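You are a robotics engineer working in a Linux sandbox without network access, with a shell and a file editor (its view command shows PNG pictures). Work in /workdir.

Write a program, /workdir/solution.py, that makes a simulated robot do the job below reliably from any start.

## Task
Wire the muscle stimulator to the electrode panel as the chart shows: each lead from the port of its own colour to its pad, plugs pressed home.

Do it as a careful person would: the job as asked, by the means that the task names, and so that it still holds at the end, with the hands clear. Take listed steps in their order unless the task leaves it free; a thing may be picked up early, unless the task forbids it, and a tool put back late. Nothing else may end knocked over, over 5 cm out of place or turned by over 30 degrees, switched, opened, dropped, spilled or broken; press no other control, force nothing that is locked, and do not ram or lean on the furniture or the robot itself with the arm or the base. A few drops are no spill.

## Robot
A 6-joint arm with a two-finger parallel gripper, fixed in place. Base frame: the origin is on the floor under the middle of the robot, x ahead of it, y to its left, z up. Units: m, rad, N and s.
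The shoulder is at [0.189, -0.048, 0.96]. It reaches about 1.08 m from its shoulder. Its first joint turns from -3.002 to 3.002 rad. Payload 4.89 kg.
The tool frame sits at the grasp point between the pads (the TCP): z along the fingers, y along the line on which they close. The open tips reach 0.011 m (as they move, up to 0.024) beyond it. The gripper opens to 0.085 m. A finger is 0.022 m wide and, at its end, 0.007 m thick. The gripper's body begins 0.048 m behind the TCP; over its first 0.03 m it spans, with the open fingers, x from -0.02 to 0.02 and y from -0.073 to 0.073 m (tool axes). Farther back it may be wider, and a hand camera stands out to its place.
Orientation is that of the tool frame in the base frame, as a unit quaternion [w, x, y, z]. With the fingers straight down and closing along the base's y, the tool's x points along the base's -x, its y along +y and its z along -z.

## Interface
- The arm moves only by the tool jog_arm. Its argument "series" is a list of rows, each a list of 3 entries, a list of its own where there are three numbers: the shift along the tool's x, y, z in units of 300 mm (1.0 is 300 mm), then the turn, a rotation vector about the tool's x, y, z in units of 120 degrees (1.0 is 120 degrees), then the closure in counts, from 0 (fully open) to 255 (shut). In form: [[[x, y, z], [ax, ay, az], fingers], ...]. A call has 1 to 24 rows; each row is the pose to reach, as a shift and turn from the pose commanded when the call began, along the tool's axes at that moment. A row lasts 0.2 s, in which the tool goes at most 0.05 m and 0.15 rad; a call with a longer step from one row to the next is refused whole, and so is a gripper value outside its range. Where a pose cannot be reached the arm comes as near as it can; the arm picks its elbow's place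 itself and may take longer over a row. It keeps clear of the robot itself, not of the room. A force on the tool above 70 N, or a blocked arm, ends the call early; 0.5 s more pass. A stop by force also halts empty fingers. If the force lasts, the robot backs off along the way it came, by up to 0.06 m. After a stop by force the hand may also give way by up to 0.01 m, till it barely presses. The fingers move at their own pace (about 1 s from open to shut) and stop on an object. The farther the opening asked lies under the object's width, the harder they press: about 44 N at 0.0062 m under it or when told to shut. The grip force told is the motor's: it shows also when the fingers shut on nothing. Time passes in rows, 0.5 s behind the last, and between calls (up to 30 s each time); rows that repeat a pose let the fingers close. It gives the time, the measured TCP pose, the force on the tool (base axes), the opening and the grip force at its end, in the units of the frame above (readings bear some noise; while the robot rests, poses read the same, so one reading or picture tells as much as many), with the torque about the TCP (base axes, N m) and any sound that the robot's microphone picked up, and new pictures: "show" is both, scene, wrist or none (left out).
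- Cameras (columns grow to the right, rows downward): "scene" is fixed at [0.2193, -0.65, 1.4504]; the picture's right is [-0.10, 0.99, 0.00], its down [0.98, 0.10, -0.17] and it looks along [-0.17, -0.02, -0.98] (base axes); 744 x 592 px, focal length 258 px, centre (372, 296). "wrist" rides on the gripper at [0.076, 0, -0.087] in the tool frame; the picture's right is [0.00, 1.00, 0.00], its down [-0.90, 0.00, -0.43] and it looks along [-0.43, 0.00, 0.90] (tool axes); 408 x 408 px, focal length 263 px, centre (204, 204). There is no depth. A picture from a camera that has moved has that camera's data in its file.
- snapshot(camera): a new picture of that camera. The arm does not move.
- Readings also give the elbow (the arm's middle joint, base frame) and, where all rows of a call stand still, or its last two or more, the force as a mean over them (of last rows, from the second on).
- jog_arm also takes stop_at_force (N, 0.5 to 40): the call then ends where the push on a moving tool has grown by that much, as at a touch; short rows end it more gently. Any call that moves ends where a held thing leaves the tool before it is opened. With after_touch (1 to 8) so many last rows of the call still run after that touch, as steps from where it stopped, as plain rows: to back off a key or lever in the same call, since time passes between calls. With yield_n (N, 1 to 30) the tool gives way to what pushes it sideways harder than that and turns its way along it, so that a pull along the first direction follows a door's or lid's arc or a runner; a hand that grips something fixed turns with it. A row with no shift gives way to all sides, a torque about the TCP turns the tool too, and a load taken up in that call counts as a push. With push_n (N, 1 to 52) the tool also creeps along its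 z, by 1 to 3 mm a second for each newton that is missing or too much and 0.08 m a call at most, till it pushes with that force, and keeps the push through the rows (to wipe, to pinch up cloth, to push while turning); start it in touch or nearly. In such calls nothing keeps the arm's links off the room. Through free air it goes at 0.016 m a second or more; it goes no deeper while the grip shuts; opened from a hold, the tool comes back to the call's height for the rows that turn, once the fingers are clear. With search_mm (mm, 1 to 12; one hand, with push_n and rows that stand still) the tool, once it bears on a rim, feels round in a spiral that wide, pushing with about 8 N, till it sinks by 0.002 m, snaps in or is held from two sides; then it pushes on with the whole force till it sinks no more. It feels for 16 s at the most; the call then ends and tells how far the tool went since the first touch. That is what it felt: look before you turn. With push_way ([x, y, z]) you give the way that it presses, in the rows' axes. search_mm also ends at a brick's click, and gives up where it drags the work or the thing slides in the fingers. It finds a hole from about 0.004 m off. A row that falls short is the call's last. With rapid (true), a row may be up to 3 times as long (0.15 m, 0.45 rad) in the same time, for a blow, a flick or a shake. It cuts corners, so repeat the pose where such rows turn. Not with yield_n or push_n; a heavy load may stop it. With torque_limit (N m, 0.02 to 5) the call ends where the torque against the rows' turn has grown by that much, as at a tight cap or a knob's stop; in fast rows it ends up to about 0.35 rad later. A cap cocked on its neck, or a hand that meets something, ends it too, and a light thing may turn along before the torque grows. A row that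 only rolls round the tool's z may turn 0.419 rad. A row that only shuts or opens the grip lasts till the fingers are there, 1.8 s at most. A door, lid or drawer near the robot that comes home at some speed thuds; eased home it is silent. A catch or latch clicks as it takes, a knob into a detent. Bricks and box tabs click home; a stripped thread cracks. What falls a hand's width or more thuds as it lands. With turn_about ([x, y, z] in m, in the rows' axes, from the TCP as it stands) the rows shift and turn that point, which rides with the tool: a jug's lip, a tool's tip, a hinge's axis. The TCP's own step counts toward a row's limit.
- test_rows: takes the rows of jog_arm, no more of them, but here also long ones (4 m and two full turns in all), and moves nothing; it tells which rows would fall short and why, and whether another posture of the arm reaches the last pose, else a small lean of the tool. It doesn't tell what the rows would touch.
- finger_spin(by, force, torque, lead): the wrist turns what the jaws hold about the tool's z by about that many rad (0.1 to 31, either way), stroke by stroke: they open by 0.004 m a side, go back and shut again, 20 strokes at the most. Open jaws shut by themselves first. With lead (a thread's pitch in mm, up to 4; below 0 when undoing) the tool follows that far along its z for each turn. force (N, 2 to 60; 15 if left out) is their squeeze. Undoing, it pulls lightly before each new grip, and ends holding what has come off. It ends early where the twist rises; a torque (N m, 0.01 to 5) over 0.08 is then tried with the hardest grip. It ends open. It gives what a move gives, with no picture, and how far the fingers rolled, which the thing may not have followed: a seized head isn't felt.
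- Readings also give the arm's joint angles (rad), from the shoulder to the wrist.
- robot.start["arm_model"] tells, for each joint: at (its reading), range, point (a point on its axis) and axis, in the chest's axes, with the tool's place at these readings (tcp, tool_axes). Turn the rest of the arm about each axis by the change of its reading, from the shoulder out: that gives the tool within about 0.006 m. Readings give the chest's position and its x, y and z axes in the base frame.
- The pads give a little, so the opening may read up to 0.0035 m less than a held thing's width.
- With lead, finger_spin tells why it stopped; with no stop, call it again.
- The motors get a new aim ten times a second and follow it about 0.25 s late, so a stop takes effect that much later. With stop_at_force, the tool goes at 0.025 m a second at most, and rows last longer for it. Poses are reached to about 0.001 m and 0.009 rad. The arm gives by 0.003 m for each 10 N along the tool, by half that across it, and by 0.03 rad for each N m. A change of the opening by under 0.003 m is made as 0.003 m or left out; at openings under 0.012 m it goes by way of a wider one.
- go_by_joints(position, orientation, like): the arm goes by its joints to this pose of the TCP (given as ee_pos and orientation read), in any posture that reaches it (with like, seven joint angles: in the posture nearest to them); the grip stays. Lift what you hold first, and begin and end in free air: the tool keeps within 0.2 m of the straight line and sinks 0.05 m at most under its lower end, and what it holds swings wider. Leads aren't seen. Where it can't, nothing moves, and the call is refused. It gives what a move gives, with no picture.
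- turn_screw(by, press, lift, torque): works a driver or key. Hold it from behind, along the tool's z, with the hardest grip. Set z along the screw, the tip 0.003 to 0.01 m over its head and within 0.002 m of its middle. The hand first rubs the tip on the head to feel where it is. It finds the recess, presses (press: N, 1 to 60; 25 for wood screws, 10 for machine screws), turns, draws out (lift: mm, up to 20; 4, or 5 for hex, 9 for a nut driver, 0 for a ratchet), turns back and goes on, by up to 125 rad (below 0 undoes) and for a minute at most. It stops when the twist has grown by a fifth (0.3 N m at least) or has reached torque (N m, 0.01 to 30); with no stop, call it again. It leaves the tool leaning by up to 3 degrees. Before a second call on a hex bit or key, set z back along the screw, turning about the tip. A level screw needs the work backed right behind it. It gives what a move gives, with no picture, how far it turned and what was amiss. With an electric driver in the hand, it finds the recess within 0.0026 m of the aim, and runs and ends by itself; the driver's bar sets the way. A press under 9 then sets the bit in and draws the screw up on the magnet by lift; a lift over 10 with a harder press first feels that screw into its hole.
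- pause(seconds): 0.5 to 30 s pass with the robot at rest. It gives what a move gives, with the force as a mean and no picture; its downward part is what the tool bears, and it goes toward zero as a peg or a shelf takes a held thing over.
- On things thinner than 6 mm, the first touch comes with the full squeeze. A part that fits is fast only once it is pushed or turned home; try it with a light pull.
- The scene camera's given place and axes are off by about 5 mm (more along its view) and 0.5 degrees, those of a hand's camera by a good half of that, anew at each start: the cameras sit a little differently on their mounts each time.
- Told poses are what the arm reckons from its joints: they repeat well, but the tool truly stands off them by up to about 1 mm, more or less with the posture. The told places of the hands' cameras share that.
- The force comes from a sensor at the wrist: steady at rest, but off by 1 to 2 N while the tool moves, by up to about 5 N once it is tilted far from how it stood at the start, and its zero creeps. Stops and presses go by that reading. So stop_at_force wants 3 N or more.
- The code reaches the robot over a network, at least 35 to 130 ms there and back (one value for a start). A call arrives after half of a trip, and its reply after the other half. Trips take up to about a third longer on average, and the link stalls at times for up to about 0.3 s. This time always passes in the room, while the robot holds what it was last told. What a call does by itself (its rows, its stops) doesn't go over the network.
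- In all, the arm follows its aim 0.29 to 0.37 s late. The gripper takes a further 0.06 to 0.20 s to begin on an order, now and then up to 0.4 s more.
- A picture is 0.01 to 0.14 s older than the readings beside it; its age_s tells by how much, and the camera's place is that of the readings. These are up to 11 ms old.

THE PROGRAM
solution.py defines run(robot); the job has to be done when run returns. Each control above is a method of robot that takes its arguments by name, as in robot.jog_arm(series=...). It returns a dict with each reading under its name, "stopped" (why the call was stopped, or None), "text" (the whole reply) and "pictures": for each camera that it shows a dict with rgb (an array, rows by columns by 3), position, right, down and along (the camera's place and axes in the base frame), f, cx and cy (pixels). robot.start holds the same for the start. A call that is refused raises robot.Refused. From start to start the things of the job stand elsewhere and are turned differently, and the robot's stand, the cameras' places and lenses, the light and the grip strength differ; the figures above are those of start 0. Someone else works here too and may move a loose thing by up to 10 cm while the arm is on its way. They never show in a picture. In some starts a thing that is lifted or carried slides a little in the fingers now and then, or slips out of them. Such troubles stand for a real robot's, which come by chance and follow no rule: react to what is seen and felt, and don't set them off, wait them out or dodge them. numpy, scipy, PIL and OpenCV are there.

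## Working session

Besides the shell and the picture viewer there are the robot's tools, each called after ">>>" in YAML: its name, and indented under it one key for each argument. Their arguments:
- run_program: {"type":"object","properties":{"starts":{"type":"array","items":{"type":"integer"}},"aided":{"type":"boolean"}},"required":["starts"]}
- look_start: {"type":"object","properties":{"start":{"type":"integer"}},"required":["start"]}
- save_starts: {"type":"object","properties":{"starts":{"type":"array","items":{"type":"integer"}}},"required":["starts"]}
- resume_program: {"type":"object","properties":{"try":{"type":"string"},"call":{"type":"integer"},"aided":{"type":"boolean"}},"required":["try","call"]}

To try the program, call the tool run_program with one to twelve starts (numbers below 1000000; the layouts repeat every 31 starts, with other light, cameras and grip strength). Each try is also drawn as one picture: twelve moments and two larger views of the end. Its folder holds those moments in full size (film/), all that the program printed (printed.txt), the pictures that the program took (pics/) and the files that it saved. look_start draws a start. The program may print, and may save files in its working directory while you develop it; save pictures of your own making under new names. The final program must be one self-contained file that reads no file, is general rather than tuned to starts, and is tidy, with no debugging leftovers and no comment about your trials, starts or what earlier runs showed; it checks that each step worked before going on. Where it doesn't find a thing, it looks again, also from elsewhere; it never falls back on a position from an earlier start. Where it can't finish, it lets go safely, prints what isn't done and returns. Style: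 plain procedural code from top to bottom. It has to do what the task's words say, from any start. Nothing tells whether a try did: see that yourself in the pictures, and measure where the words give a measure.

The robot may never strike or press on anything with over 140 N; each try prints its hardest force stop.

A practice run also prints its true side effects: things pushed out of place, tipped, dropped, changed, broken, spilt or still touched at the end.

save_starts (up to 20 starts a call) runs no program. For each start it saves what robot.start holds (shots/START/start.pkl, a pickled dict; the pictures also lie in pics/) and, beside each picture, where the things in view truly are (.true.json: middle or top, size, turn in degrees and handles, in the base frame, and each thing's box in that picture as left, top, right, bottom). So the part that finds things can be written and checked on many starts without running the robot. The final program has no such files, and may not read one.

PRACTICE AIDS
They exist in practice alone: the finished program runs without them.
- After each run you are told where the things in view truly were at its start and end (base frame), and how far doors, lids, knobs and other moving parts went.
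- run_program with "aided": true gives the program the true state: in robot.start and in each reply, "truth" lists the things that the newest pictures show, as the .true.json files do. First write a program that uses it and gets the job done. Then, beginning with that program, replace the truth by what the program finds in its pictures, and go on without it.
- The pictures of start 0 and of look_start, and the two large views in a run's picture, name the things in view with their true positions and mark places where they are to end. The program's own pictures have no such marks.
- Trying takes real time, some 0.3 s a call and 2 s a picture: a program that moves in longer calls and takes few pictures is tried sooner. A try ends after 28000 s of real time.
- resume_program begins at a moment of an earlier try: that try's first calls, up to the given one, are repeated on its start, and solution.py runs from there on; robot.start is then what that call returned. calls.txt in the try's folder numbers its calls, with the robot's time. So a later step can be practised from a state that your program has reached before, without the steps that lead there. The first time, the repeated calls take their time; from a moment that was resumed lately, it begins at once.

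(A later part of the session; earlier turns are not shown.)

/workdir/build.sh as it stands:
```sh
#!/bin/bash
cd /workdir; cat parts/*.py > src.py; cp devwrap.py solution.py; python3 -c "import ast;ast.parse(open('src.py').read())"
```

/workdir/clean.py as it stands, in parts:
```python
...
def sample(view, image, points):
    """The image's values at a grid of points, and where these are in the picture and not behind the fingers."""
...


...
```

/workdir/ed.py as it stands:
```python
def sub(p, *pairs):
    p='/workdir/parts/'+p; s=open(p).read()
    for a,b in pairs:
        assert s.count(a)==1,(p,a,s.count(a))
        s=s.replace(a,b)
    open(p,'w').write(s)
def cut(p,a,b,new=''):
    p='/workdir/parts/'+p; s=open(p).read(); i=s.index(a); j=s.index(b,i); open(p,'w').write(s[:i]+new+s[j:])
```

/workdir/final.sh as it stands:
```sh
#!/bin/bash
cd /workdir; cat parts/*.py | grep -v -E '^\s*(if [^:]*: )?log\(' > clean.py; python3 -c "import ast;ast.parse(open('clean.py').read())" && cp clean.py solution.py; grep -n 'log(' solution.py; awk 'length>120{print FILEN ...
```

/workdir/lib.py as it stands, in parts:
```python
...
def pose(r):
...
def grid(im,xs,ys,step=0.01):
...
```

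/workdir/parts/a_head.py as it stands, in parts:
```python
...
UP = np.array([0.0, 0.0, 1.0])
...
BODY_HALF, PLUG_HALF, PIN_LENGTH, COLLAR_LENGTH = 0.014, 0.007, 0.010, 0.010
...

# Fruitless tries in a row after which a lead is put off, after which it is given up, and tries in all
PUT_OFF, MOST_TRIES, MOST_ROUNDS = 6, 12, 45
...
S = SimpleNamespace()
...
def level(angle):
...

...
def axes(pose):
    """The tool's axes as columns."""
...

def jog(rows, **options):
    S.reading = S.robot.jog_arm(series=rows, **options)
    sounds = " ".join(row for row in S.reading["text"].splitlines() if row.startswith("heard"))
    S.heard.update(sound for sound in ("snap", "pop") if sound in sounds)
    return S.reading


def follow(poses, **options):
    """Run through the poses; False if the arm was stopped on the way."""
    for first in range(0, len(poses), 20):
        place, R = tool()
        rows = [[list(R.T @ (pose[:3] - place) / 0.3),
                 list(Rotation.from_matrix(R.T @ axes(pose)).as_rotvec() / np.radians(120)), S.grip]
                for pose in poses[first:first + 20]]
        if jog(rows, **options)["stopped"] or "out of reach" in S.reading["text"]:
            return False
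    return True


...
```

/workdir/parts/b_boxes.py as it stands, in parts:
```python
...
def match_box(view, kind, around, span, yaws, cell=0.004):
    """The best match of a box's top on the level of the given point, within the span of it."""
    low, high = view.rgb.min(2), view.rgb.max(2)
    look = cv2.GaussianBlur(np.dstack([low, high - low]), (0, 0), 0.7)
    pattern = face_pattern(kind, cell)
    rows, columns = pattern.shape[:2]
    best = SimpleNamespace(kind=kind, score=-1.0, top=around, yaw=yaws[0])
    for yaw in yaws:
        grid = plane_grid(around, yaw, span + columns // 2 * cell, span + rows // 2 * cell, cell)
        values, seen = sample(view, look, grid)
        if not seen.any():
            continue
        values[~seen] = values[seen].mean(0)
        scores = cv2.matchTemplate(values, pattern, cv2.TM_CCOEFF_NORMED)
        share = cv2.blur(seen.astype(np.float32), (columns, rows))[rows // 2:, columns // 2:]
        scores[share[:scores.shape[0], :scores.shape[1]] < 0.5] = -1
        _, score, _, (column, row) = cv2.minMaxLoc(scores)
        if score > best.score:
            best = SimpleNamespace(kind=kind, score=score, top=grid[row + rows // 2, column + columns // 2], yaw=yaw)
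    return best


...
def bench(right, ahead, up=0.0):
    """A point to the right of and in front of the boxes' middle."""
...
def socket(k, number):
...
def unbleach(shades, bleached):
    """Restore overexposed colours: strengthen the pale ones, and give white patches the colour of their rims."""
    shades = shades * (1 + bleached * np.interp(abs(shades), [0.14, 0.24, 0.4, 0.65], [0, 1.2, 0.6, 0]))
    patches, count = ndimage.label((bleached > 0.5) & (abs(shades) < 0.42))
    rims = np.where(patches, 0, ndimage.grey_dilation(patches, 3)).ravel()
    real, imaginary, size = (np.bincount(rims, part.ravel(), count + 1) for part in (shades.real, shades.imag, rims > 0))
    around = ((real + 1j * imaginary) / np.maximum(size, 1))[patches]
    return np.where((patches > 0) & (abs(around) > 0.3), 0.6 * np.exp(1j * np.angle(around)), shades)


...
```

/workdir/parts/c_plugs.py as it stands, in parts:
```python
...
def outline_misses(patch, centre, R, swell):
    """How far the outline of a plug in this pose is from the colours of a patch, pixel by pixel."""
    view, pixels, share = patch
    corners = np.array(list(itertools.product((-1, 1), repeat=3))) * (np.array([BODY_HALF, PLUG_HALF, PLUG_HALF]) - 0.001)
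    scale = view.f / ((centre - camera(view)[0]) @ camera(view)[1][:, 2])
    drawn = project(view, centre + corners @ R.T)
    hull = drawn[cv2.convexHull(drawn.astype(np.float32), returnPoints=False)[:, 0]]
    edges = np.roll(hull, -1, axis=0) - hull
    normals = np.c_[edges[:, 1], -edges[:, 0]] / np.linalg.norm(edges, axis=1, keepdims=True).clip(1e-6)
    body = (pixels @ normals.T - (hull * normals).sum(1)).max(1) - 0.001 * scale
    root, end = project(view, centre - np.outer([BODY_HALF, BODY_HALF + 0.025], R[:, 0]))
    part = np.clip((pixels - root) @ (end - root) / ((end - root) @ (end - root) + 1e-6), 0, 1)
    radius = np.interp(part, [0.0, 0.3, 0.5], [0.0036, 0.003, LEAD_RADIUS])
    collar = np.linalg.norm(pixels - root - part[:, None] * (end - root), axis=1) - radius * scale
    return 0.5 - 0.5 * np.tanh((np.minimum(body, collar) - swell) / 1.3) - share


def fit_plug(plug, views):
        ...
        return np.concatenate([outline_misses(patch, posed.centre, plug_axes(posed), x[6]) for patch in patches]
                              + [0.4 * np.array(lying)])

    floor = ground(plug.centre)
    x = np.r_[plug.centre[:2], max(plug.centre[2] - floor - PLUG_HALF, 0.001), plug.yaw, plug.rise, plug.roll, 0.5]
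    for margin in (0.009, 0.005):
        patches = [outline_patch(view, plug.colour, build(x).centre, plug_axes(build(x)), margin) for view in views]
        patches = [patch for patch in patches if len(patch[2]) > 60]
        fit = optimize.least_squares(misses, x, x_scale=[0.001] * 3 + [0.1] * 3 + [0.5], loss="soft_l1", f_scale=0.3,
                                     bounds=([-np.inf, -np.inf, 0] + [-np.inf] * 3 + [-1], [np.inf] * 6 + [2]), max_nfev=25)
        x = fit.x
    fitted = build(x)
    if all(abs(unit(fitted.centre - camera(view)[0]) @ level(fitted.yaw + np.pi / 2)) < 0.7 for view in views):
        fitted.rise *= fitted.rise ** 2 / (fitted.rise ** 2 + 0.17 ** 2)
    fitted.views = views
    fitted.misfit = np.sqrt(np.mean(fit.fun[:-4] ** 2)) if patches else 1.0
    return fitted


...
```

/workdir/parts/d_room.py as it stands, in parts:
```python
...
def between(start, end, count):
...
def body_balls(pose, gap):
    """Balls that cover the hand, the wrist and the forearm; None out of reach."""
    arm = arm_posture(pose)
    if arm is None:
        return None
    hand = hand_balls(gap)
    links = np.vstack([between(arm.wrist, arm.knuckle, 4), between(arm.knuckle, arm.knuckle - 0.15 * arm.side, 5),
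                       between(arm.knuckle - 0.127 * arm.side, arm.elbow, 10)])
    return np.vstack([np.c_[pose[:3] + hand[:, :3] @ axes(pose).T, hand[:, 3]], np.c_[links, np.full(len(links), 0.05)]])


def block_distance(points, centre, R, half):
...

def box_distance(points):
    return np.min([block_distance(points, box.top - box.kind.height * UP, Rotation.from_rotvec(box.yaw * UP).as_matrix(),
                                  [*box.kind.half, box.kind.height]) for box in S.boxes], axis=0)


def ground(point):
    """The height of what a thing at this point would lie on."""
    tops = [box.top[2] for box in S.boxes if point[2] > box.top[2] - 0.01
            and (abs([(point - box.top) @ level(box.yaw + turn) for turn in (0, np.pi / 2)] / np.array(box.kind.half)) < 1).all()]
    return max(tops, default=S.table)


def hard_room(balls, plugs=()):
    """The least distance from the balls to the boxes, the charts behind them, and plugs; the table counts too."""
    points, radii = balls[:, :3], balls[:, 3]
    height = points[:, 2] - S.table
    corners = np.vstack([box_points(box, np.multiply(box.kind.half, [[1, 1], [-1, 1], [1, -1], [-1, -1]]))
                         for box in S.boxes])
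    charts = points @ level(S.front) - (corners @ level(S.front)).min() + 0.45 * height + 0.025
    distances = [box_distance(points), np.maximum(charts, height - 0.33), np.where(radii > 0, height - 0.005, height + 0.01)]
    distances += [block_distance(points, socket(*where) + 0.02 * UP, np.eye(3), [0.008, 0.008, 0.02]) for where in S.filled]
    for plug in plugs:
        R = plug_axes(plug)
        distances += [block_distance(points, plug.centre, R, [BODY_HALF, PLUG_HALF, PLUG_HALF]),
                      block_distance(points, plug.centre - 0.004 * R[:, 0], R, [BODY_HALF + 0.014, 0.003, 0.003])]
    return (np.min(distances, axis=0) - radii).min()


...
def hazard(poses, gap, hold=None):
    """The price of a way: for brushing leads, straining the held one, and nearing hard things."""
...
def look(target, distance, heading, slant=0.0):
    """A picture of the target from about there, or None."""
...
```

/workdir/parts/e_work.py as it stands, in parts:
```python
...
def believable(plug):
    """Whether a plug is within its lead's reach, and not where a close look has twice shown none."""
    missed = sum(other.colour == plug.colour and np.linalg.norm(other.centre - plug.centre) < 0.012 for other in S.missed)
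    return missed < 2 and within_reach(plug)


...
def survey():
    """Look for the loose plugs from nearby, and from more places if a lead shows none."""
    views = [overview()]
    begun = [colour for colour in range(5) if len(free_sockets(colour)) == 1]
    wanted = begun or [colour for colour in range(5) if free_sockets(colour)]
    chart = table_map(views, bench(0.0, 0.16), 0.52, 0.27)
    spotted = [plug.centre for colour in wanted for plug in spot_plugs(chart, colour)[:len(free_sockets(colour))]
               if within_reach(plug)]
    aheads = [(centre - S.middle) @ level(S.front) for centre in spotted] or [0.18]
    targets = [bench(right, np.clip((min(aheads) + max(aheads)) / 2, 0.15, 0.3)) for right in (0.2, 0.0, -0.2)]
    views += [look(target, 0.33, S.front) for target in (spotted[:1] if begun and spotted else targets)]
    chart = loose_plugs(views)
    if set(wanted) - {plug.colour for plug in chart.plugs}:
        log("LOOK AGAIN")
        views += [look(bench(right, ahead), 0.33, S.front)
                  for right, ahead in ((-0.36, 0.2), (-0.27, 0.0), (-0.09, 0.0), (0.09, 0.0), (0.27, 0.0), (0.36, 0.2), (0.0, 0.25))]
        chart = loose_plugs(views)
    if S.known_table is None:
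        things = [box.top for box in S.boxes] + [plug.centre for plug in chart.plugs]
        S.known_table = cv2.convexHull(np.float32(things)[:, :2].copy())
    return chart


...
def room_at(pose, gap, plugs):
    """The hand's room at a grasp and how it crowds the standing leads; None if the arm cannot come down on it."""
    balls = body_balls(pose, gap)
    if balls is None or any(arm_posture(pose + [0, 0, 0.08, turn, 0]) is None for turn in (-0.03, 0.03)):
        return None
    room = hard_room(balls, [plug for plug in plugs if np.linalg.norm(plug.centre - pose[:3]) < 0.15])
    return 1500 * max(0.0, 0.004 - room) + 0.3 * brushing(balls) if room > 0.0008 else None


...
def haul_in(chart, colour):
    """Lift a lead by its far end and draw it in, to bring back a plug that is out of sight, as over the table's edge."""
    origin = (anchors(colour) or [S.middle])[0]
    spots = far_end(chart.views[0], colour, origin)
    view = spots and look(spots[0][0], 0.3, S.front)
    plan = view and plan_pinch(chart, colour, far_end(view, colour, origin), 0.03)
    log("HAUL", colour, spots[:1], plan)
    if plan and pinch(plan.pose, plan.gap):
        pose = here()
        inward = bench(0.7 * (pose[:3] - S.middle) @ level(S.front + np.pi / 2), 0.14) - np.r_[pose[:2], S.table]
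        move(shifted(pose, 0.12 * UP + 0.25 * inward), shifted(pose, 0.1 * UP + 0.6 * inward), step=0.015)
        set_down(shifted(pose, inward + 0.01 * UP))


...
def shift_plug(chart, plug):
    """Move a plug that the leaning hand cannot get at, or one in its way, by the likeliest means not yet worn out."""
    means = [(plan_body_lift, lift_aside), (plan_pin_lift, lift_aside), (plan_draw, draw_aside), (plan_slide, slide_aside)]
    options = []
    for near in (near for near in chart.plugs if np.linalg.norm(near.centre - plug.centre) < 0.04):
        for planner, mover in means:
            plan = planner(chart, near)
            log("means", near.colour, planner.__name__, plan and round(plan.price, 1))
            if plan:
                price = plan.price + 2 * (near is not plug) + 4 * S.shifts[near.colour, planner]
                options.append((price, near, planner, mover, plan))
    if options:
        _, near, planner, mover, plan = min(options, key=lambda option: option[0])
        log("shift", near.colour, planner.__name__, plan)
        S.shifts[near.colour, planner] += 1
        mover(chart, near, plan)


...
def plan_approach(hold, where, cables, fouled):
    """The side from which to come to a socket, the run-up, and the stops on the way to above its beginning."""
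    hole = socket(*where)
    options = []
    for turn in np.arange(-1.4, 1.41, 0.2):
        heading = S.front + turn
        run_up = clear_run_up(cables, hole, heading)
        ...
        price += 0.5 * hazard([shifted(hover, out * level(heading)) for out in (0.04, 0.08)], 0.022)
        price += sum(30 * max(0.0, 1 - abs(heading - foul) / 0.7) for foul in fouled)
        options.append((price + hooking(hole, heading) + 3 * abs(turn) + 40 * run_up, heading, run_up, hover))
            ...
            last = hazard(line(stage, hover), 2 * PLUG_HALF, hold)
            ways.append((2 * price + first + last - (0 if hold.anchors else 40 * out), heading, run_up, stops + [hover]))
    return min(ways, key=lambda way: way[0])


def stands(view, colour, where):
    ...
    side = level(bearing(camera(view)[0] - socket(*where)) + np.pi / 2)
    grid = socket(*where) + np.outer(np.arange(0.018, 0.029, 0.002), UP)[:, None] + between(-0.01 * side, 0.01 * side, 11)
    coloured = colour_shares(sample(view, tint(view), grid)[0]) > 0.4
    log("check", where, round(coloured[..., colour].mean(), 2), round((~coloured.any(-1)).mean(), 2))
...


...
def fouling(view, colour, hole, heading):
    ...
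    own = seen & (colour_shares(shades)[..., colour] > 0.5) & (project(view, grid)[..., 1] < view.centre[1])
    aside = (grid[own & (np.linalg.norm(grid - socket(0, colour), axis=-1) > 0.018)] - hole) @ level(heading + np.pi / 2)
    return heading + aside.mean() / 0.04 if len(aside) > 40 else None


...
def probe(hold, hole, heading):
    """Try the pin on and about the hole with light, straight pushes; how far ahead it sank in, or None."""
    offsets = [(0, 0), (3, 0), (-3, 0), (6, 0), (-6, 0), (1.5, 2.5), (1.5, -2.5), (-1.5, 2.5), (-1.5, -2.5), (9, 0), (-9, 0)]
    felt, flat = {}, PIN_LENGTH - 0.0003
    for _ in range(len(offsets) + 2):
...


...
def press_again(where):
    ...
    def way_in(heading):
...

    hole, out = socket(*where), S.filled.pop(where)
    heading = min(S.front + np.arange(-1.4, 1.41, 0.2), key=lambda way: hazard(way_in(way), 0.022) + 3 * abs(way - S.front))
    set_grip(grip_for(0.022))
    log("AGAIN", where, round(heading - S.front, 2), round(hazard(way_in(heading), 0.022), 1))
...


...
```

```bash
cd /workdir && python3 - <<'E'
from ed import *
sub('b_boxes.py',('''    real, imaginary, size = (np.bincount(rims, part.ravel(), count + 1) for part in (shades.real, shades.imag, rims > 0))
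''','''    real, imaginary, size = (np.bincount(rims, part.ravel(), count + 1)
                             for part in (shades.real, shades.imag, rims > 0))
'''))
sub('c_plugs.py',('''    corners = np.array(list(itertools.product((-1, 1), repeat=3))) * (np.array([BODY_HALF, PLUG_HALF, PLUG_HALF]) - 0.001)
''','''    half = np.array([BODY_HALF, PLUG_HALF, PLUG_HALF]) - 0.001
    corners = half * list(itertools.product((-1, 1), repeat=3))
'''),
('''        fit = optimize.least_squares(misses, x, x_scale=[0.001] * 3 + [0.1] * 3 + [0.5], loss="soft_l1", f_scale=0.3,
                                     bounds=([-np.inf, -np.inf, 0] + [-np.inf] * 3 + [-1], [np.inf] * 6 + [2]), max_nfev=25)
''','''        fit = optimize.least_squares(misses, x, bounds=([-np.inf] * 2 + [0] + [-np.inf] * 3 + [-1], [np.inf] * 6 + [2]),
                                     x_scale=[0.001] * 3 + [0.1] * 3 + [0.5], loss="soft_l1", f_scale=0.3, max_nfev=25)
'''))
sub('d_room.py',('''    return np.vstack([np.c_[pose[:3] + hand[:, :3] @ axes(pose).T, hand[:, 3]], np.c_[links, np.full(len(links), 0.05)]])
''','''    return np.vstack([np.c_[pose[:3] + hand[:, :3] @ axes(pose).T, hand[:, 3]],
                      np.c_[links, np.full(len(links), 0.05)]])
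'''),
('''def box_distance(points):
    return np.min([block_distance(points, box.top - box.kind.height * UP, Rotation.from_rotvec(box.yaw * UP).as_matrix(),
                                  [*box.kind.half, box.kind.height]) for box in S.boxes], axis=0)
''','''def box_axes(box):
    return Rotation.from_rotvec(box.yaw * UP).as_matrix()


def box_distance(points):
    return np.min([block_distance(points, box.top - box.kind.height * UP, box_axes(box),
                                  [*box.kind.half, box.kind.height]) for box in S.boxes], axis=0)
'''),
('''    tops = [box.top[2] for box in S.boxes if point[2] > box.top[2] - 0.01
            and (abs([(point - box.top) @ level(box.yaw + turn) for turn in (0, np.pi / 2)] / np.array(box.kind.half)) < 1).all()]
''','''    tops = [box.top[2] for box in S.boxes
            if point[2] > box.top[2] - 0.01 and (abs((point - box.top) @ box_axes(box))[:2] < box.kind.half).all()]
'''),
('''    distances = [box_distance(points), np.maximum(charts, height - 0.33), np.where(radii > 0, height - 0.005, height + 0.01)]
    distances += [block_distance(points, socket(*where) + 0.02 * UP, np.eye(3), [0.008, 0.008, 0.02]) for where in S.filled]
''','''    distances = [box_distance(points), np.maximum(charts, height - 0.33), height + np.where(radii > 0, -0.005, 0.01)]
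    for where in S.filled:
        distances.append(block_distance(points, socket(*where) + 0.02 * UP, np.eye(3), [0.008, 0.008, 0.02]))
'''))
sub('e_work.py',('''    missed = sum(other.colour == plug.colour and np.linalg.norm(other.centre - plug.centre) < 0.012 for other in S.missed)
''','''    missed = sum(np.linalg.norm(other.centre - plug.centre) < 0.012 for other in S.missed
                 if other.colour == plug.colour)
'''),
('''        views += [look(bench(right, ahead), 0.33, S.front)
                  for right, ahead in ((-0.36, 0.2), (-0.27, 0.0), (-0.09, 0.0), (0.09, 0.0), (0.27, 0.0), (0.36, 0.2), (0.0, 0.25))]
''','''        spots = (-0.36, 0.2), (-0.27, 0.0), (-0.09, 0.0), (0.09, 0.0), (0.27, 0.0), (0.36, 0.2), (0.0, 0.25)
        views += [look(bench(*spot), 0.33, S.front) for spot in spots]
'''),
('''"""Lift a lead by its far end and draw it in, to bring back a plug that is out of sight, as over the table's edge."""''','''"""Lift a lead by its far end and draw it in, to bring back a plug that is out of sight."""'''),
('''    means = [(plan_body_lift, lift_aside), (plan_pin_lift, lift_aside), (plan_draw, draw_aside), (plan_slide, slide_aside)]
''','''    means = [(plan_body_lift, lift_aside), (plan_pin_lift, lift_aside),
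             (plan_draw, draw_aside), (plan_slide, slide_aside)]
'''),
('''            ways.append((2 * price + first + last - (0 if hold.anchors else 40 * out), heading, run_up, stops + [hover]))
''','''            trailing = 0 if hold.anchors else 40 * out
            ways.append((2 * price + first + last - trailing, heading, run_up, stops + [hover]))
'''),
('''    grid = socket(*where) + np.outer(np.arange(0.018, 0.029, 0.002), UP)[:, None] + between(-0.01 * side, 0.01 * side, 11)
''','''    grid = socket(*where) + between(0.018 * UP, 0.028 * UP, 6)[:, None] + between(-0.01 * side, 0.01 * side, 11)
'''),
('''    aside = (grid[own & (np.linalg.norm(grid - socket(0, colour), axis=-1) > 0.018)] - hole) @ level(heading + np.pi / 2)
''','''    off_ring = np.linalg.norm(grid - socket(0, colour), axis=-1) > 0.018
    aside = (grid[own & off_ring] - hole) @ level(heading + np.pi / 2)
'''),
('''    offsets = [(0, 0), (3, 0), (-3, 0), (6, 0), (-6, 0), (1.5, 2.5), (1.5, -2.5), (-1.5, 2.5), (-1.5, -2.5), (9, 0), (-9, 0)]
''','''    offsets = [(0, 0), (3, 0), (-3, 0), (6, 0), (-6, 0), *itertools.product((1.5, -1.5), (2.5, -2.5)), (9, 0), (-9, 0)]
'''),
('''    heading = min(S.front + np.arange(-1.4, 1.41, 0.2), key=lambda way: hazard(way_in(way), 0.022) + 3 * abs(way - S.front))
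''','''    heading = S.front + min(TURNS, key=lambda turn: hazard(way_in(S.front + turn), 0.022) + 3 * abs(turn))
'''),
('''    for turn in np.arange(-1.4, 1.41, 0.2):
        heading = S.front + turn''','''    for turn in TURNS:
        heading = S.front + turn'''),
('''        return None
    return hole if''','''        return None
    return hole if'''),
('''        price += sum(30 * max''','''        price += sum(30 * max'''),
('''    """The side from which to come to a socket, the run-up, and the stops on the way to above its beginning."""
''','''    """The side from which to come to a socket, well off the fouled ones, the run-up, and the stops on the way."""
'''))
sub('a_head.py',('''# Fruitless tries''','''# The sides from which the hand may come to a socket, counted from the front
TURNS = np.arange(-1.4, 1.41, 0.2)

# Fruitless tries'''),
('''    S.heard.update(sound for sound in ("snap", "pop") if sound in sounds)
    return S.reading
''','''    S.heard.update(sound for sound in ("snap", "pop") if sound in sounds)
'''),
('''        if jog(rows, **options)["stopped"] or "out of reach" in S.reading["text"]:
''','''        jog(rows, **options)
        if S.reading["stopped"] or "out of reach" in S.reading["text"]:
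'''))
E
grep -n "jog(" parts/*.py; ./build.sh; ./final.sh; cat > lint.py <<'E'
import ast,builtins,sys
src=open('solution.py').read(); t=ast.parse(src)
top={}
for n in t.body:
    if isinstance(n,(ast.FunctionDef,ast.ClassDef)): top[n.name]=n
    elif isinstance(n,ast.Assign):
        for x in ast.walk(n):
            if isinstance(x,ast.Name) and isinstance(x.ctx,ast.Store): top[x.id]=n
    elif isinstance(n,(ast.Import,ast.ImportFrom)):
        for a in n.names: top[a.asname or a.name]=n
loads=[x.id for x in ast.walk(t) if isinstance(x,ast.Name) and isinstance(x.ctx,ast.Load)]
print('unused top',[k for k in top if k not in loads])
for f in t.body:
    if isinstance(f,ast.FunctionDef):
        st={x.id for x in ast.walk(f) if isinstance(x,ast.Name) and isinstance(x.ctx,ast.Store)}|{a.arg for x in ast.walk(f) if isinstance(x,ast.arguments) for a in x.args+x.kwonlyargs+[y for y in (x.vararg,x.kwarg) if y]}|{x.name for x in ast.walk(f) if isinstance(x,(ast.FunctionDef,ast.ExceptHandler)) and x is not f and x.name}
        ld={x.id for x in ast.walk(f) if isinstance(x,ast.Name) and isinstance(x.ctx,ast.Load)}
        u=st-ld-{'_'}; m=ld-st-set(top)-set(dir(builtins)); sh=(st&set(top))
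        if u or m: print(f.name,'unused',u,'missing',m)
        if sh: print(f.name,'shadows',sh)
E
python3 lint.py
```

```text
parts/a_head.py:143:def jog(rows, **options):
parts/a_head.py:156:        jog(rows, **options)
parts/a_head.py:176:    jog([[[0, 0, 0], [0, 0, 0], count]])
parts/a_head.py:181:    jog([[[0, 0, 0], [0, 0, 0], S.grip]] * rows, push_n=force, push_way=list(tool()[1].T @ -UP))
parts/e_work.py:595:    jog([[[0, 0.003 / 0.3, 0], [0, 0, 0], S.grip]] * 2)
parts/e_work.py:598:    jog([[[0, -0.003 / 0.3, 0], [0, 0, 0], S.grip]] * 2)
1718 solution.py
unused top ['run']
snapshot shadows {'k'}
match_box shadows {'look'}
fit_mount shadows {'k'}
socket shadows {'k'}
calibrate shadows {'k'}
spot_plugs shadows {'k'}
follow_box shadows {'k'}
overview shadows {'k'}
box_shows shadows {'k'}
check_plugs shadows {'k'}
```

```bash
cd /workdir && python3 - <<'E'
from ed import *
sub('b_boxes.py',('    look = cv2.GaussianBlur(np.dstack','    image = cv2.GaussianBlur(np.dstack'),('sample(view, look, grid)','sample(view, image, grid)'))
E
./build.sh
```

```text
(no output)
```

>>> run_program:
  starts: [155,156,157,158,159,161,162,163,165,166,167,168]
  aided: true

```text
start 155: the program ran to its end; ended at 663 s after 408 calls; force stops 0; side effects: none; picture: runs/048_start155/film.png
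truly, at the start (base frame, m): blue lead middle [0.328, -0.389, 0.743]; blue plug middle [0.359, -0.169, 0.747], turned -127.0 degrees; blue plug middle [0.275, -0.608, 0.747], turned -154.0 degrees; yellow lead middle [0.349, -0.573, 0.743]; yellow plug middle [0.282, -0.351, 0.747], turned -90.0 degrees; green lead middle [0.318, -0.471, 0.745]; green plug middle [0.31, -0.241, 0.747], turned -51.0 degrees; orange lead middle [0.394, -0.477, 0.743]; orange plug middle [0.393, -0.245, 0.747], turned -108.0 degrees; red lead middle [0.435, -0.485, 0.743]; red plug middle [0.435, -0.253, 0.747], turned -98.0 degrees; muscle stimulator middle [0.539, -0.353, 0.762], turned -84.0 degrees; wiring chart middle [0.765, -0.556, 0.873], turned -95.0 degrees; black thumb nut middle [0.495, -0.143, 0.747], turned 90.0 degrees; back electrode panel middle [0.541, -0.638, 0.756], turned -96.0 degrees; black thumb nut middle [0.415, -0.143, 0.747], turned 90.0 degrees
truly, at the end (base frame, m): blue lead middle [0.559, -0.568, 0.852]; blue plug middle [0.535, -0.398, 0.799], turned 0.0 degrees; blue plug middle [0.502, -0.722, 0.786], turned 180.0 degrees; yellow lead middle [0.62, -0.458, 0.863]; yellow plug middle [0.531, -0.354, 0.799], turned 11.0 degrees; yellow plug middle [0.58, -0.565, 0.786], turned -144.0 degrees; green lead middle [0.547, -0.434, 0.833]; green plug middle [0.522, -0.266, 0.799], turned 1.0 degrees; green plug middle [0.518, -0.559, 0.786], turned 177.0 degrees; orange lead middle [0.605, -0.586, 0.856]; orange plug middle [0.54, -0.441, 0.799], turned 0.0 degrees; orange plug middle [0.564, -0.728, 0.786], turned -179.0 degrees; red lead middle [0.558, -0.482, 0.825]; red plug middle [0.526, -0.31, 0.799], turned -1.0 degrees; red plug middle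 [0.541, -0.643, 0.786], turned 180.0 degrees; muscle stimulator middle [0.539, -0.353, 0.762], turned -84.0 degrees
truly, parts that move: green mailer left inner wall turns from 90 (shut) to 0 (open) degrees: 0 at the start, 0 to 0 on the way, 0 at the end; green mailer left lid wing turns from 90 (shut) to 0 (open) degrees: 0 at the start, 0 to 0 on the way, 0 at the end; green mailer left back ear turns from 90 (shut) to 0 (open) degrees: 0 at the start, 0 to 0 on the way, 0 at the end; green mailer left outer wall turns from 90 (shut) to 0 (open) degrees: -0 at the start, -0 to -0 on the way, -0 at the end; green mailer left wall top turns from 90 (shut) to 0 (open) degrees: 0 at the start, 0 to 0 on the way, 0 at the end; green mailer left front ear turns from 90 (shut) to 0 (open) degrees: -0 at the start, -0 to -0 on the way, -0 at the end

start 156: the program ran to its end; ended at 683 s after 409 calls; force stops 0; side effects: none; picture: runs/048_start156/film.png
truly, at the start (base frame, m): blue lead middle [0.641, -0.274, 0.743]; blue plug middle [0.872, -0.274, 0.747], turned -158.0 degrees; blue plug middle [0.409, -0.273, 0.747], turned 159.0 degrees; yellow lead middle [0.634, -0.308, 0.743]; yellow plug middle [0.866, -0.308, 0.747], turned 160.0 degrees; yellow plug middle [0.402, -0.307, 0.747], turned 178.0 degrees; green lead middle [0.522, -0.371, 0.743]; green plug middle [0.754, -0.362, 0.747], turned -148.0 degrees; green plug middle [0.291, -0.38, 0.747], turned 170.0 degrees; orange lead middle [0.685, -0.385, 0.743]; orange plug middle [0.917, -0.374, 0.747], turned 163.0 degrees; orange plug middle [0.454, -0.396, 0.747], turned -179.0 degrees; red lead middle [0.59, -0.429, 0.743]; red plug middle [0.822, -0.427, 0.747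], turned 173.0 degrees; red plug middle [0.358, -0.432, 0.747], turned 164.0 degrees
truly, at the end (base frame, m): blue lead middle [0.528, -0.545, 0.857]; blue plug middle [0.696, -0.516, 0.799], turned -92.0 degrees; blue plug middle [0.378, -0.495, 0.786], turned 88.0 degrees; yellow lead middle [0.634, -0.606, 0.854]; yellow plug middle [0.74, -0.521, 0.799], turned -92.0 degrees; yellow plug middle [0.543, -0.552, 0.786], turned 100.0 degrees; green lead middle [0.671, -0.564, 0.853]; green plug middle [0.827, -0.53, 0.799], turned -92.0 degrees; green plug middle [0.542, -0.49, 0.786], turned 89.0 degrees; orange lead middle [0.539, -0.585, 0.826]; orange plug middle [0.652, -0.512, 0.799], turned -91.0 degrees; orange plug middle [0.38, -0.557, 0.786], turned 179.0 degrees; red lead middle [0.613, -0.565, 0.855]; red plug middle [0.784, -0.525, 0.799], turned -92.0 degrees; red plug middle [0.461, -0.524, 0.786], turned 55.0 degrees; muscle stimulator middle [0.739, -0.529, 0.762], turned 174.0 degrees

start 157: the program ran to its end; ended at 653 s after 409 calls; force stops 0; side effects: none; picture: runs/048_start157/film.png
truly, at the start (base frame, m): blue lead middle [0.266, -0.501, 0.743]; blue plug middle [0.262, -0.269, 0.747], turned -67.0 degrees; blue plug middle [0.269, -0.732, 0.747], turned -111.0 degrees; yellow lead middle [0.322, -0.483, 0.743]; yellow plug middle [0.325, -0.251, 0.747], turned -111.0 degrees; yellow plug middle [0.319, -0.714, 0.747], turned -93.0 degrees; green lead middle [0.428, -0.441, 0.744]; green plug middle [0.446, -0.21, 0.747], turned 163.0 degrees; green plug middle [0.405, -0.671, 0.747], turned -26.0 degrees; orange lead middle [0.426, -0.565, 0.743]; orange plug middle [0.445, -0.335, 0.747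], turned -86.0 degrees; orange plug middle [0.394, -0.794, 0.747], turned -101.0 degrees; red lead middle [0.417, -0.495, 0.743]; red plug middle [0.397, -0.265, 0.747], turned -178.0 degrees; red plug middle [0.436, -0.726, 0.747], turned -17.0 degrees; muscle stimulator middle [0.558, -0.372, 0.762], turned -88.0 degrees
truly, at the end (base frame, m): blue lead middle [0.575, -0.597, 0.84]; blue plug middle [0.552, -0.416, 0.799], turned 2.0 degrees; blue plug middle [0.52, -0.744, 0.786], turned -173.0 degrees; yellow lead middle [0.629, -0.481, 0.827]; yellow plug middle [0.551, -0.372, 0.799], turned 2.0 degrees; yellow plug middle [0.561, -0.573, 0.786], turned -178.0 degrees; green lead middle [0.575, -0.444, 0.845]; green plug middle [0.547, -0.284, 0.799], turned 2.0 degrees; green plug middle [0.5, -0.581, 0.786], turned -178.0 degrees; orange lead middle [0.539, -0.603, 0.816]; orange plug middle [0.554, -0.46, 0.799], turned 1.0 degrees; orange plug middle [0.581, -0.736, 0.786], turned 149.0 degrees; red lead middle [0.59, -0.496, 0.843]; red plug middle [0.548, -0.328, 0.799], turned 2.0 degrees; red plug middle [0.54, -0.658, 0.786], turned 171.0 degrees; muscle stimulator middle [0.558, -0.372, 0.762], turned -88.0 degrees
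truly, parts that move: green mailer left inner wall turns from 90 (shut) to 0 (open) degrees: 0 at the start, 0 to 0 on the way, 0 at the end

start 158: the program ran to its end; ended at 717 s after 434 calls; force stops 0; side effects: none; picture: runs/048_start158/film.png
truly, at the start (base frame, m): blue lead middle [0.569, -0.296, 0.743]; blue plug middle [0.8, -0.298, 0.747], turned -158.0 degrees; blue plug middle [0.337, -0.293, 0.747], turned 158.0 degrees; yellow lead middle [0.587, -0.404, 0.743]; yellow plug middle [0.819, -0.407, 0.747], turned 159.0 degrees; yellow plug middle [0.355, -0.4, 0.747], turned 177.0 degrees; green lead middle [0.708, -0.342, 0.743]; green plug middle [0.94, -0.347, 0.747], turned -151.0 degrees; green plug middle [0.477, -0.338, 0.747], turned 166.0 degrees; orange lead middle [0.64, -0.361, 0.743]; orange plug middle [0.872, -0.368, 0.747], turned 158.0 degrees; orange plug middle [0.408, -0.354, 0.747], turned 176.0 degrees; red lead middle [0.65, -0.425, 0.743]; red plug middle [0.882, -0.425, 0.747], turned 175.0 degrees; red plug middle [0.418, -0.425, 0.747], turned 166.0 degrees; green mailer left front ear middle [0.185, -0.304, 0.741], turned to -0.0 degrees (shut 90.0, open 0.0)
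truly, at the end (base frame, m): blue lead middle [0.579, -0.553, 0.853]; blue plug middle [0.75, -0.508, 0.799], turned -84.0 degrees; blue plug middle [0.43, -0.525, 0.786], turned 7.0 degrees; yellow lead middle [0.674, -0.568, 0.824]; yellow plug middle [0.794, -0.503, 0.799], turned -85.0 degrees; yellow plug middle [0.594, -0.586, 0.786], turned 108.0 degrees; green lead middle [0.726, -0.516, 0.822]; green plug middle [0.882, -0.494, 0.799], turned -85.0 degrees; green plug middle [0.594, -0.525, 0.786], turned 95.0 degrees; orange lead middle [0.577, -0.607, 0.84]; orange plug middle [0.707, -0.513, 0.799], turned -85.0 degrees; orange plug middle [0.431, -0.587, 0.786], turned 96.0 degrees; red lead middle [0.675, -0.567, 0.849]; red plug middle [0.838, -0.498, 0.799], turned -86.0 degrees; red plug middle [0.512, -0.556, 0.786], turned 84.0 degrees; back electrode panel middle [0.517, -0.556, 0.756], turned -180.0 degrees
truly, parts that move: green mailer left front ear turns from 90 (shut) to 0 (open) degrees: -0 at the start, -0 to -0 on the way, -0 at the end; green mailer left inner wall turns from 90 (shut) to 0 (open) degrees: 0 at the start, 0 to 0 on the way, 0 at the end

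start 159: the program ran to its end; ended at 713 s after 421 calls; force stops 0; side effects: none; picture: runs/048_start159/film.png
truly, at the start (base frame, m): blue lead middle [0.552, -0.38, 0.743]; blue plug middle [0.784, -0.37, 0.747], turned -156.0 degrees; blue plug middle [0.321, -0.39, 0.747], turned 161.0 degrees; yellow lead middle [0.621, -0.441, 0.743]; yellow plug middle [0.853, -0.456, 0.747], turned 177.0 degrees; yellow plug middle [0.39, -0.428, 0.747], turned 178.0 degrees; green lead middle [0.549, -0.458, 0.743]; green plug middle [0.781, -0.46, 0.747], turned -164.0 degrees; green plug middle [0.317, -0.458, 0.747], turned 158.0 degrees; orange lead middle [0.55, -0.49, 0.743]; orange plug middle [0.782, -0.49, 0.747], turned 164.0 degrees; orange plug middle [0.318, -0.49, 0.747], turned -179.0 degrees; red lead middle [0.55, -0.525, 0.743]; red plug middle [0.782, -0.525, 0.747], turned 175.0 degrees; red plug middle [0.318, -0.525, 0.747], turned 166.0 degrees; green mailer left back ear middle [0.085, -0.578, 0.741], turned to 0.0 degrees (shut 90.0, open 0.0)
truly, at the end (base frame, m): blue lead middle [0.474, -0.635, 0.858]; blue plug middle [0.65, -0.628, 0.799], turned -102.0 degrees; blue plug middle [0.323, -0.579, 0.786], turned 78.0 degrees; yellow lead middle [0.569, -0.714, 0.848]; yellow plug middle [0.689, -0.649, 0.799], turned -102.0 degrees; yellow plug middle [0.487, -0.642, 0.786], turned 90.0 degrees; green lead middle [0.613, -0.63, 0.839]; green plug middle [0.766, -0.691, 0.799], turned -104.0 degrees; green plug middle [0.487, -0.58, 0.786], turned -13.0 degrees; orange lead middle [0.464, -0.678, 0.849]; orange plug middle [0.612, -0.607, 0.799], turned -102.0 degrees; orange plug middle [0.323, -0.641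, 0.786], turned 78.0 degrees; red lead middle [0.551, -0.676, 0.852]; red plug middle [0.728, -0.67, 0.799], turned -102.0 degrees; red plug middle [0.405, -0.61, 0.786], turned -11.0 degrees; back electrode panel middle [0.41, -0.61, 0.756], turned 180.0 degrees
truly, parts that move: green mailer left back ear turns from 90 (shut) to 0 (open) degrees: 0 at the start, 0 to 0 on the way, 0 at the end; green mailer left inner wall turns from 90 (shut) to 0 (open) degrees: 0 at the start, 0 to 0 on the way, 0 at the end

start 161: the program ran to its end; ended at 823 s after 476 calls; force stops 0; side effects: none; picture: runs/048_start161/film.png
truly, at the start (base frame, m): blue lead middle [0.663, -0.422, 0.743]; blue plug middle [0.893, -0.449, 0.747], turned -161.0 degrees; blue plug middle [0.433, -0.393, 0.747], turned 173.0 degrees; yellow lead middle [0.528, -0.403, 0.743]; yellow plug middle [0.76, -0.399, 0.747], turned 147.0 degrees; yellow plug middle [0.297, -0.407, 0.747], turned 172.0 degrees; green lead middle [0.574, -0.443, 0.744]; green plug middle [0.804, -0.414, 0.747], turned -119.0 degrees; green plug middle [0.343, -0.457, 0.747], turned -3.0 degrees; orange lead middle [0.564, -0.479, 0.743]; orange plug middle [0.796, -0.47, 0.747], turned 162.0 degrees; orange plug middle [0.332, -0.489, 0.747], turned -180.0 degrees; red lead middle [0.499, -0.523, 0.743]; red plug middle [0.73, -0.528, 0.747], turned 171.0 degrees; red plug middle [0.267, -0.518, 0.747], turned 163.0 degrees
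truly, at the end (base frame, m): blue lead middle [0.488, -0.659, 0.85]; blue plug middle [0.648, -0.606, 0.799], turned -85.0 degrees; blue plug middle [0.329, -0.622, 0.786], turned 100.0 degrees; yellow lead middle [0.56, -0.611, 0.807]; yellow plug middle [0.692, -0.602, 0.799], turned -86.0 degrees; yellow plug middle [0.496, -0.677, 0.786], turned 130.0 degrees; green lead middle [0.623, -0.619, 0.824]; green plug middle [0.779, -0.592, 0.799], turned -84.0 degrees; green plug middle [0.493, -0.615, 0.786], turned 92.0 degrees; orange lead middle [0.476, -0.7, 0.858]; orange plug middle [0.604, -0.611, 0.799], turned -84.0 degrees; orange plug middle [0.332, -0.683, 0.786], turned 95.0 degrees; red lead middle [0.571, -0.639, 0.829]; red plug middle [0.736, -0.597, 0.799], turned -86.0 degrees; red plug middle [0.412, -0.649, 0.786], turned 96.0 degrees; muscle stimulator middle [0.693, -0.61, 0.762], turned -174.0 degrees
truly, parts that move: green mailer left inner wall turns from 90 (shut) to 0 (open) degrees: 0 at the start, 0 to 0 on the way, 0 at the end

start 162: the program ran to its end; ended at 658 s after 412 calls; force stops 0; side effects: none; picture: runs/048_start162/film.png
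truly, at the start (base frame, m): blue lead middle [0.677, -0.338, 0.743]; blue plug middle [0.908, -0.361, 0.747], turned 157.0 degrees; blue plug middle [0.447, -0.316, 0.747], turned -175.0 degrees; yellow lead middle [0.583, -0.343, 0.743]; yellow plug middle [0.812, -0.38, 0.747], turned 74.0 degrees; yellow plug middle [0.353, -0.318, 0.747], turned 170.0 degrees; green lead middle [0.6, -0.405, 0.743]; green plug middle [0.832, -0.405, 0.747], turned -150.0 degrees; green plug middle [0.368, -0.405, 0.747], turned 172.0 degrees; orange lead middle [0.617, -0.437, 0.743]; orange plug middle [0.849, -0.439, 0.747], turned 160.0 degrees; orange plug middle [0.385, -0.435, 0.747], turned 178.0 degrees; red lead middle [0.613, -0.478, 0.743]; red plug middle [0.845, -0.475, 0.747], turned 172.0 degrees; red plug middle [0.381, -0.48, 0.747], turned 164.0 degrees; back electrode panel middle [0.452, -0.583, 0.756], turned -172.0 degrees
truly, at the end (base frame, m): blue lead middle [0.517, -0.624, 0.856]; blue plug middle [0.692, -0.616, 0.799], turned -88.0 degrees; blue plug middle [0.361, -0.564, 0.786], turned 92.0 degrees; yellow lead middle [0.614, -0.594, 0.802]; yellow plug middle [0.735, -0.611, 0.799], turned -88.0 degrees; yellow plug middle [0.532, -0.603, 0.786], turned 91.0 degrees; green lead middle [0.66, -0.621, 0.851]; green plug middle [0.823, -0.601, 0.799], turned -88.0 degrees; green plug middle [0.524, -0.541, 0.786], turned 91.0 degrees; orange lead middle [0.504, -0.68, 0.85]; orange plug middle [0.648, -0.621, 0.799], turned -88.0 degrees; orange plug middle [0.37, -0.626, 0.786], turned 92.0 degrees; red lead middle [0.611, -0.595, 0.815]; red plug middle [0.779, -0.606, 0.799], turned -89.0 degrees; red plug middle [0.447, -0.583, 0.786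], turned 81.0 degrees; back electrode panel middle [0.452, -0.583, 0.756], turned -172.0 degrees
truly, parts that move: green mailer left inner wall turns from 90 (shut) to 0 (open) degrees: 0 at the start, 0 to 0 on the way, 0 at the end

start 163: the program ran to its end; ended at 629 s after 399 calls; force stops 0; side effects: none; picture: runs/048_start163/film.png
truly, at the start (base frame, m): blue lead middle [0.679, -0.326, 0.743]; blue plug middle [0.911, -0.316, 0.747], turned -155.0 degrees; blue plug middle [0.448, -0.336, 0.747], turned 161.0 degrees; yellow lead middle [0.575, -0.289, 0.743]; yellow plug middle [0.806, -0.304, 0.747], turned 156.0 degrees; yellow plug middle [0.344, -0.273, 0.747], turned 174.0 degrees; green lead middle [0.583, -0.358, 0.743]; green plug middle [0.815, -0.358, 0.747], turned -150.0 degrees; green plug middle [0.351, -0.358, 0.747], turned 167.0 degrees; orange lead middle [0.658, -0.376, 0.743]; orange plug middle [0.89, -0.381, 0.747], turned 159.0 degrees; orange plug middle [0.427, -0.371, 0.747], turned 177.0 degrees; red lead middle [0.673, -0.437, 0.743]; red plug middle [0.904, -0.464, 0.747], turned 165.0 degrees; red plug middle [0.443, -0.409, 0.747], turned 157.0 degrees
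truly, at the end (base frame, m): blue lead middle [0.526, -0.568, 0.858]; blue plug middle [0.69, -0.532, 0.799], turned -83.0 degrees; blue plug middle [0.367, -0.526, 0.786], turned 97.0 degrees; yellow lead middle [0.608, -0.525, 0.801]; yellow plug middle [0.733, -0.525, 0.799], turned -84.0 degrees; yellow plug middle [0.539, -0.559, 0.786], turned 76.0 degrees; green lead middle [0.655, -0.525, 0.844]; green plug middle [0.82, -0.511, 0.799], turned -83.0 degrees; green plug middle [0.527, -0.495, 0.787], turned 94.0 degrees; orange lead middle [0.521, -0.555, 0.803]; orange plug middle [0.647, -0.539, 0.799], turned -84.0 degrees; orange plug middle [0.377, -0.587, 0.786], turned -173.0 degrees; red lead middle [0.61, -0.552, 0.831]; red plug middle [0.777, -0.518, 0.799], turned -83.0 degrees; red plug middle [0.453, -0.542, 0.786], turned 86.0 degrees; muscle stimulator middle [0.735, -0.533, 0.762], turned -171.0 degrees
truly, parts that move: green mailer left inner wall turns from 90 (shut) to 0 (open) degrees: 0 at the start, 0 to 0 on the way, 0 at the end

start 165: the program ran to its end; ended at 734 s after 440 calls; force stops 0; side effects: none; picture: runs/048_start165/film.png
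truly, at the start (base frame, m): blue lead middle [0.544, -0.285, 0.743]; blue plug middle [0.776, -0.284, 0.747], turned -158.0 degrees; blue plug middle [0.313, -0.285, 0.747], turned 159.0 degrees; yellow lead middle [0.683, -0.328, 0.743]; yellow plug middle [0.914, -0.325, 0.747], turned 161.0 degrees; yellow plug middle [0.451, -0.332, 0.747], turned 179.0 degrees; green lead middle [0.611, -0.359, 0.743]; green plug middle [0.843, -0.361, 0.747], turned -150.0 degrees; green plug middle [0.379, -0.358, 0.747], turned 167.0 degrees; orange lead middle [0.677, -0.436, 0.744]; orange plug middle [0.902, -0.488, 0.747], turned 172.0 degrees; orange plug middle [0.449, -0.402, 0.747], turned 160.0 degrees; red lead middle [0.601, -0.413, 0.743]; red plug middle [0.819, -0.426, 0.747], turned -158.0 degrees; red plug middle [0.382, -0.427, 0.747], turned -133.0 degrees; green mailer left back ear middle [0.135, -0.478, 0.741], turned to 0.0 degrees (shut 90.0, open 0.0)
truly, at the end (base frame, m): blue lead middle [0.521, -0.534, 0.858]; blue plug middle [0.693, -0.503, 0.799], turned -93.0 degrees; blue plug middle [0.369, -0.489, 0.786], turned 87.0 degrees; yellow lead middle [0.615, -0.58, 0.828]; yellow plug middle [0.736, -0.507, 0.799], turned -93.0 degrees; yellow plug middle [0.528, -0.563, 0.786], turned 99.0 degrees; green lead middle [0.668, -0.51, 0.821]; green plug middle [0.824, -0.515, 0.799], turned -93.0 degrees; green plug middle [0.532, -0.502, 0.786], turned 88.0 degrees; orange lead middle [0.523, -0.58, 0.844]; orange plug middle [0.649, -0.5, 0.799], turned -92.0 degrees; orange plug middle [0.364, -0.551, 0.786], turned 88.0 degrees; red lead middle [0.607, -0.556, 0.852]; red plug middle [0.78, -0.511, 0.8], turned -93.0 degrees; red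 plug middle [0.448, -0.526, 0.786], turned -1.0 degrees; wiring chart middle [0.602, -0.731, 0.873], turned 177.0 degrees
truly, parts that move: green mailer left back ear turns from 90 (shut) to 0 (open) degrees: 0 at the start, 0 to 0 on the way, 0 at the end; green mailer left lid wing turns from 90 (shut) to 0 (open) degrees: 0 at the start, 0 to 0 on the way, 0 at the end; green mailer left inner wall turns from 90 (shut) to 0 (open) degrees: 0 at the start, 0 to 0 on the way, 0 at the end

start 166: the program ran to its end; ended at 693 s after 426 calls; force stops 0; side effects: none; picture: runs/048_start166/film.png
truly, at the start (base frame, m): blue lead middle [0.576, -0.27, 0.743]; blue plug middle [0.808, -0.262, 0.747], turned -156.0 degrees; blue plug middle [0.344, -0.277, 0.747], turned 160.0 degrees; yellow lead middle [0.544, -0.316, 0.743]; yellow plug middle [0.776, -0.321, 0.747], turned 159.0 degrees; yellow plug middle [0.312, -0.31, 0.747], turned 177.0 degrees; green lead middle [0.552, -0.352, 0.743]; green plug middle [0.784, -0.357, 0.747], turned -152.0 degrees; green plug middle [0.321, -0.348, 0.747], turned 167.0 degrees; orange lead middle [0.468, -0.406, 0.744]; orange plug middle [0.691, -0.377, 0.747], turned -120.0 degrees; orange plug middle [0.245, -0.453, 0.747], turned -131.0 degrees; red lead middle [0.583, -0.42, 0.743]; red plug middle [0.815, -0.42, 0.747], turned 178.0 degrees; red plug middle [0.352, -0.418, 0.747], turned 131.0 degrees
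truly, at the end (base frame, m): blue lead middle [0.479, -0.55, 0.856]; blue plug middle [0.653, -0.541, 0.799], turned -101.0 degrees; blue plug middle [0.333, -0.487, 0.786], turned 79.0 degrees; yellow lead middle [0.572, -0.621, 0.849]; yellow plug middle [0.693, -0.558, 0.799], turned -102.0 degrees; yellow plug middle [0.497, -0.549, 0.786], turned 89.0 degrees; green lead middle [0.615, -0.539, 0.847]; green plug middle [0.774, -0.593, 0.799], turned -101.0 degrees; green plug middle [0.497, -0.486, 0.786], turned -11.0 degrees; orange lead middle [0.469, -0.593, 0.846]; orange plug middle [0.613, -0.523, 0.799], turned -102.0 degrees; orange plug middle [0.334, -0.549, 0.786], turned 78.0 degrees; red lead middle [0.557, -0.582, 0.853]; red plug middle [0.733, -0.576, 0.799], turned -101.0 degrees; red plug middle [0.416, -0.518, 0.786], turned -10.0 degrees; muscle stimulator middle [0.69, -0.565, 0.762], turned 156.0 degrees
truly, parts that move: green mailer left inner wall turns from 90 (shut) to 0 (open) degrees: 0 at the start, 0 to 0 on the way, 0 at the end

start 167: the program ran to its end; ended at 669 s after 416 calls; force stops 0; side effects: none; picture: runs/048_start167/film.png
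truly, at the start (base frame, m): blue lead middle [0.549, -0.319, 0.743]; blue plug middle [0.781, -0.318, 0.747], turned -158.0 degrees; blue plug middle [0.318, -0.32, 0.747], turned 159.0 degrees; yellow lead middle [0.433, -0.39, 0.744]; yellow plug middle [0.643, -0.469, 0.748], turned -127.0 degrees; yellow plug middle [0.204, -0.371, 0.747], turned 90.0 degrees; green lead middle [0.526, -0.386, 0.743]; green plug middle [0.757, -0.379, 0.747], turned -169.0 degrees; green plug middle [0.294, -0.393, 0.747], turned 170.0 degrees; orange lead middle [0.49, -0.436, 0.743]; orange plug middle [0.722, -0.438, 0.747], turned 158.0 degrees; orange plug middle [0.258, -0.434, 0.747], turned 177.0 degrees; red lead middle [0.569, -0.482, 0.743]; red plug middle [0.8, -0.497, 0.747], turned 179.0 degrees; red plug middle [0.337, -0.467, 0.747], turned 160.0 degrees; back electrode panel middle [0.344, -0.595, 0.756], turned -176.0 degrees
truly, at the end (base frame, m): blue lead middle [0.416, -0.597, 0.855]; blue plug middle [0.584, -0.552, 0.799], turned -85.0 degrees; blue plug middle [0.255, -0.57, 0.786], turned 96.0 degrees; yellow lead middle [0.501, -0.573, 0.804]; yellow plug middle [0.628, -0.548, 0.799], turned -82.0 degrees; yellow plug middle [0.422, -0.621, 0.786], turned 96.0 degrees; green lead middle [0.558, -0.557, 0.824]; green plug middle [0.716, -0.541, 0.799], turned -85.0 degrees; green plug middle [0.418, -0.559, 0.786], turned 95.0 degrees; orange lead middle [0.397, -0.625, 0.821]; orange plug middle [0.54, -0.555, 0.799], turned -86.0 degrees; orange plug middle [0.259, -0.631, 0.786], turned 95.0 degrees; red lead middle [0.507, -0.606, 0.852]; red plug middle [0.672, -0.545, 0.799], turned -85.0 degrees; red plug middle [0.339, -0.595,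 0.786], turned 95.0 degrees; muscle stimulator middle [0.629, -0.556, 0.762], turned -175.0 degrees
truly, parts that move: green mailer left inner wall turns from 90 (shut) to 0 (open) degrees: 0 at the start, 0 to 0 on the way, 0 at the end; green mailer left wall top turns from 90 (shut) to 0 (open) degrees: 0 at the start, 0 to 0 on the way, 0 at the end

start 168: the program ran to its end; ended at 634 s after 396 calls; force stops 0; side effects: none; picture: runs/048_start168/film.png
truly, at the start (base frame, m): blue lead middle [0.567, -0.263, 0.743]; blue plug middle [0.799, -0.262, 0.747], turned -158.0 degrees; blue plug middle [0.336, -0.265, 0.747], turned 159.0 degrees; yellow lead middle [0.63, -0.365, 0.743]; yellow plug middle [0.862, -0.358, 0.747], turned 162.0 degrees; yellow plug middle [0.398, -0.371, 0.747], turned 180.0 degrees; green lead middle [0.517, -0.346, 0.743]; green plug middle [0.749, -0.344, 0.747], turned -150.0 degrees; green plug middle [0.285, -0.349, 0.747], turned 168.0 degrees; orange lead middle [0.484, -0.398, 0.743]; orange plug middle [0.715, -0.391, 0.747], turned 162.0 degrees; orange plug middle [0.252, -0.405, 0.747], turned 180.0 degrees; red lead middle [0.59, -0.416, 0.743]; red plug middle [0.821, -0.397, 0.747], turned 177.0 degrees; red plug middle [0.36, -0.435, 0.747], turned 168.0 degrees; back electrode panel middle [0.41, -0.554, 0.756], turned -177.0 degrees
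truly, at the end (base frame, m): blue lead middle [0.476, -0.576, 0.861]; blue plug middle [0.651, -0.561, 0.799], turned -83.0 degrees; blue plug middle [0.321, -0.527, 0.786], turned 97.0 degrees; yellow lead middle [0.572, -0.567, 0.822]; yellow plug middle [0.693, -0.547, 0.799], turned -83.0 degrees; yellow plug middle [0.488, -0.581, 0.786], turned 96.0 degrees; green lead middle [0.623, -0.573, 0.852]; green plug middle [0.776, -0.519, 0.799], turned -83.0 degrees; green plug middle [0.485, -0.519, 0.786], turned 97.0 degrees; orange lead middle [0.461, -0.634, 0.859]; orange plug middle [0.609, -0.575, 0.799], turned -83.0 degrees; orange plug middle [0.325, -0.589, 0.786], turned 97.0 degrees; red lead middle [0.567, -0.582, 0.853]; red plug middle [0.734, -0.533, 0.799], turned -83.0 degrees; red plug middle [0.405, -0.554, 0.786], turned 98.0 degrees; wiring chart middle [0.545, -0.773, 0.873], turned 176.0 degrees
truly, parts that move: green mailer left inner wall turns from 90 (shut) to 0 (open) degrees: 0 at the start, 0 to 0 on the way, 0 at the end
```

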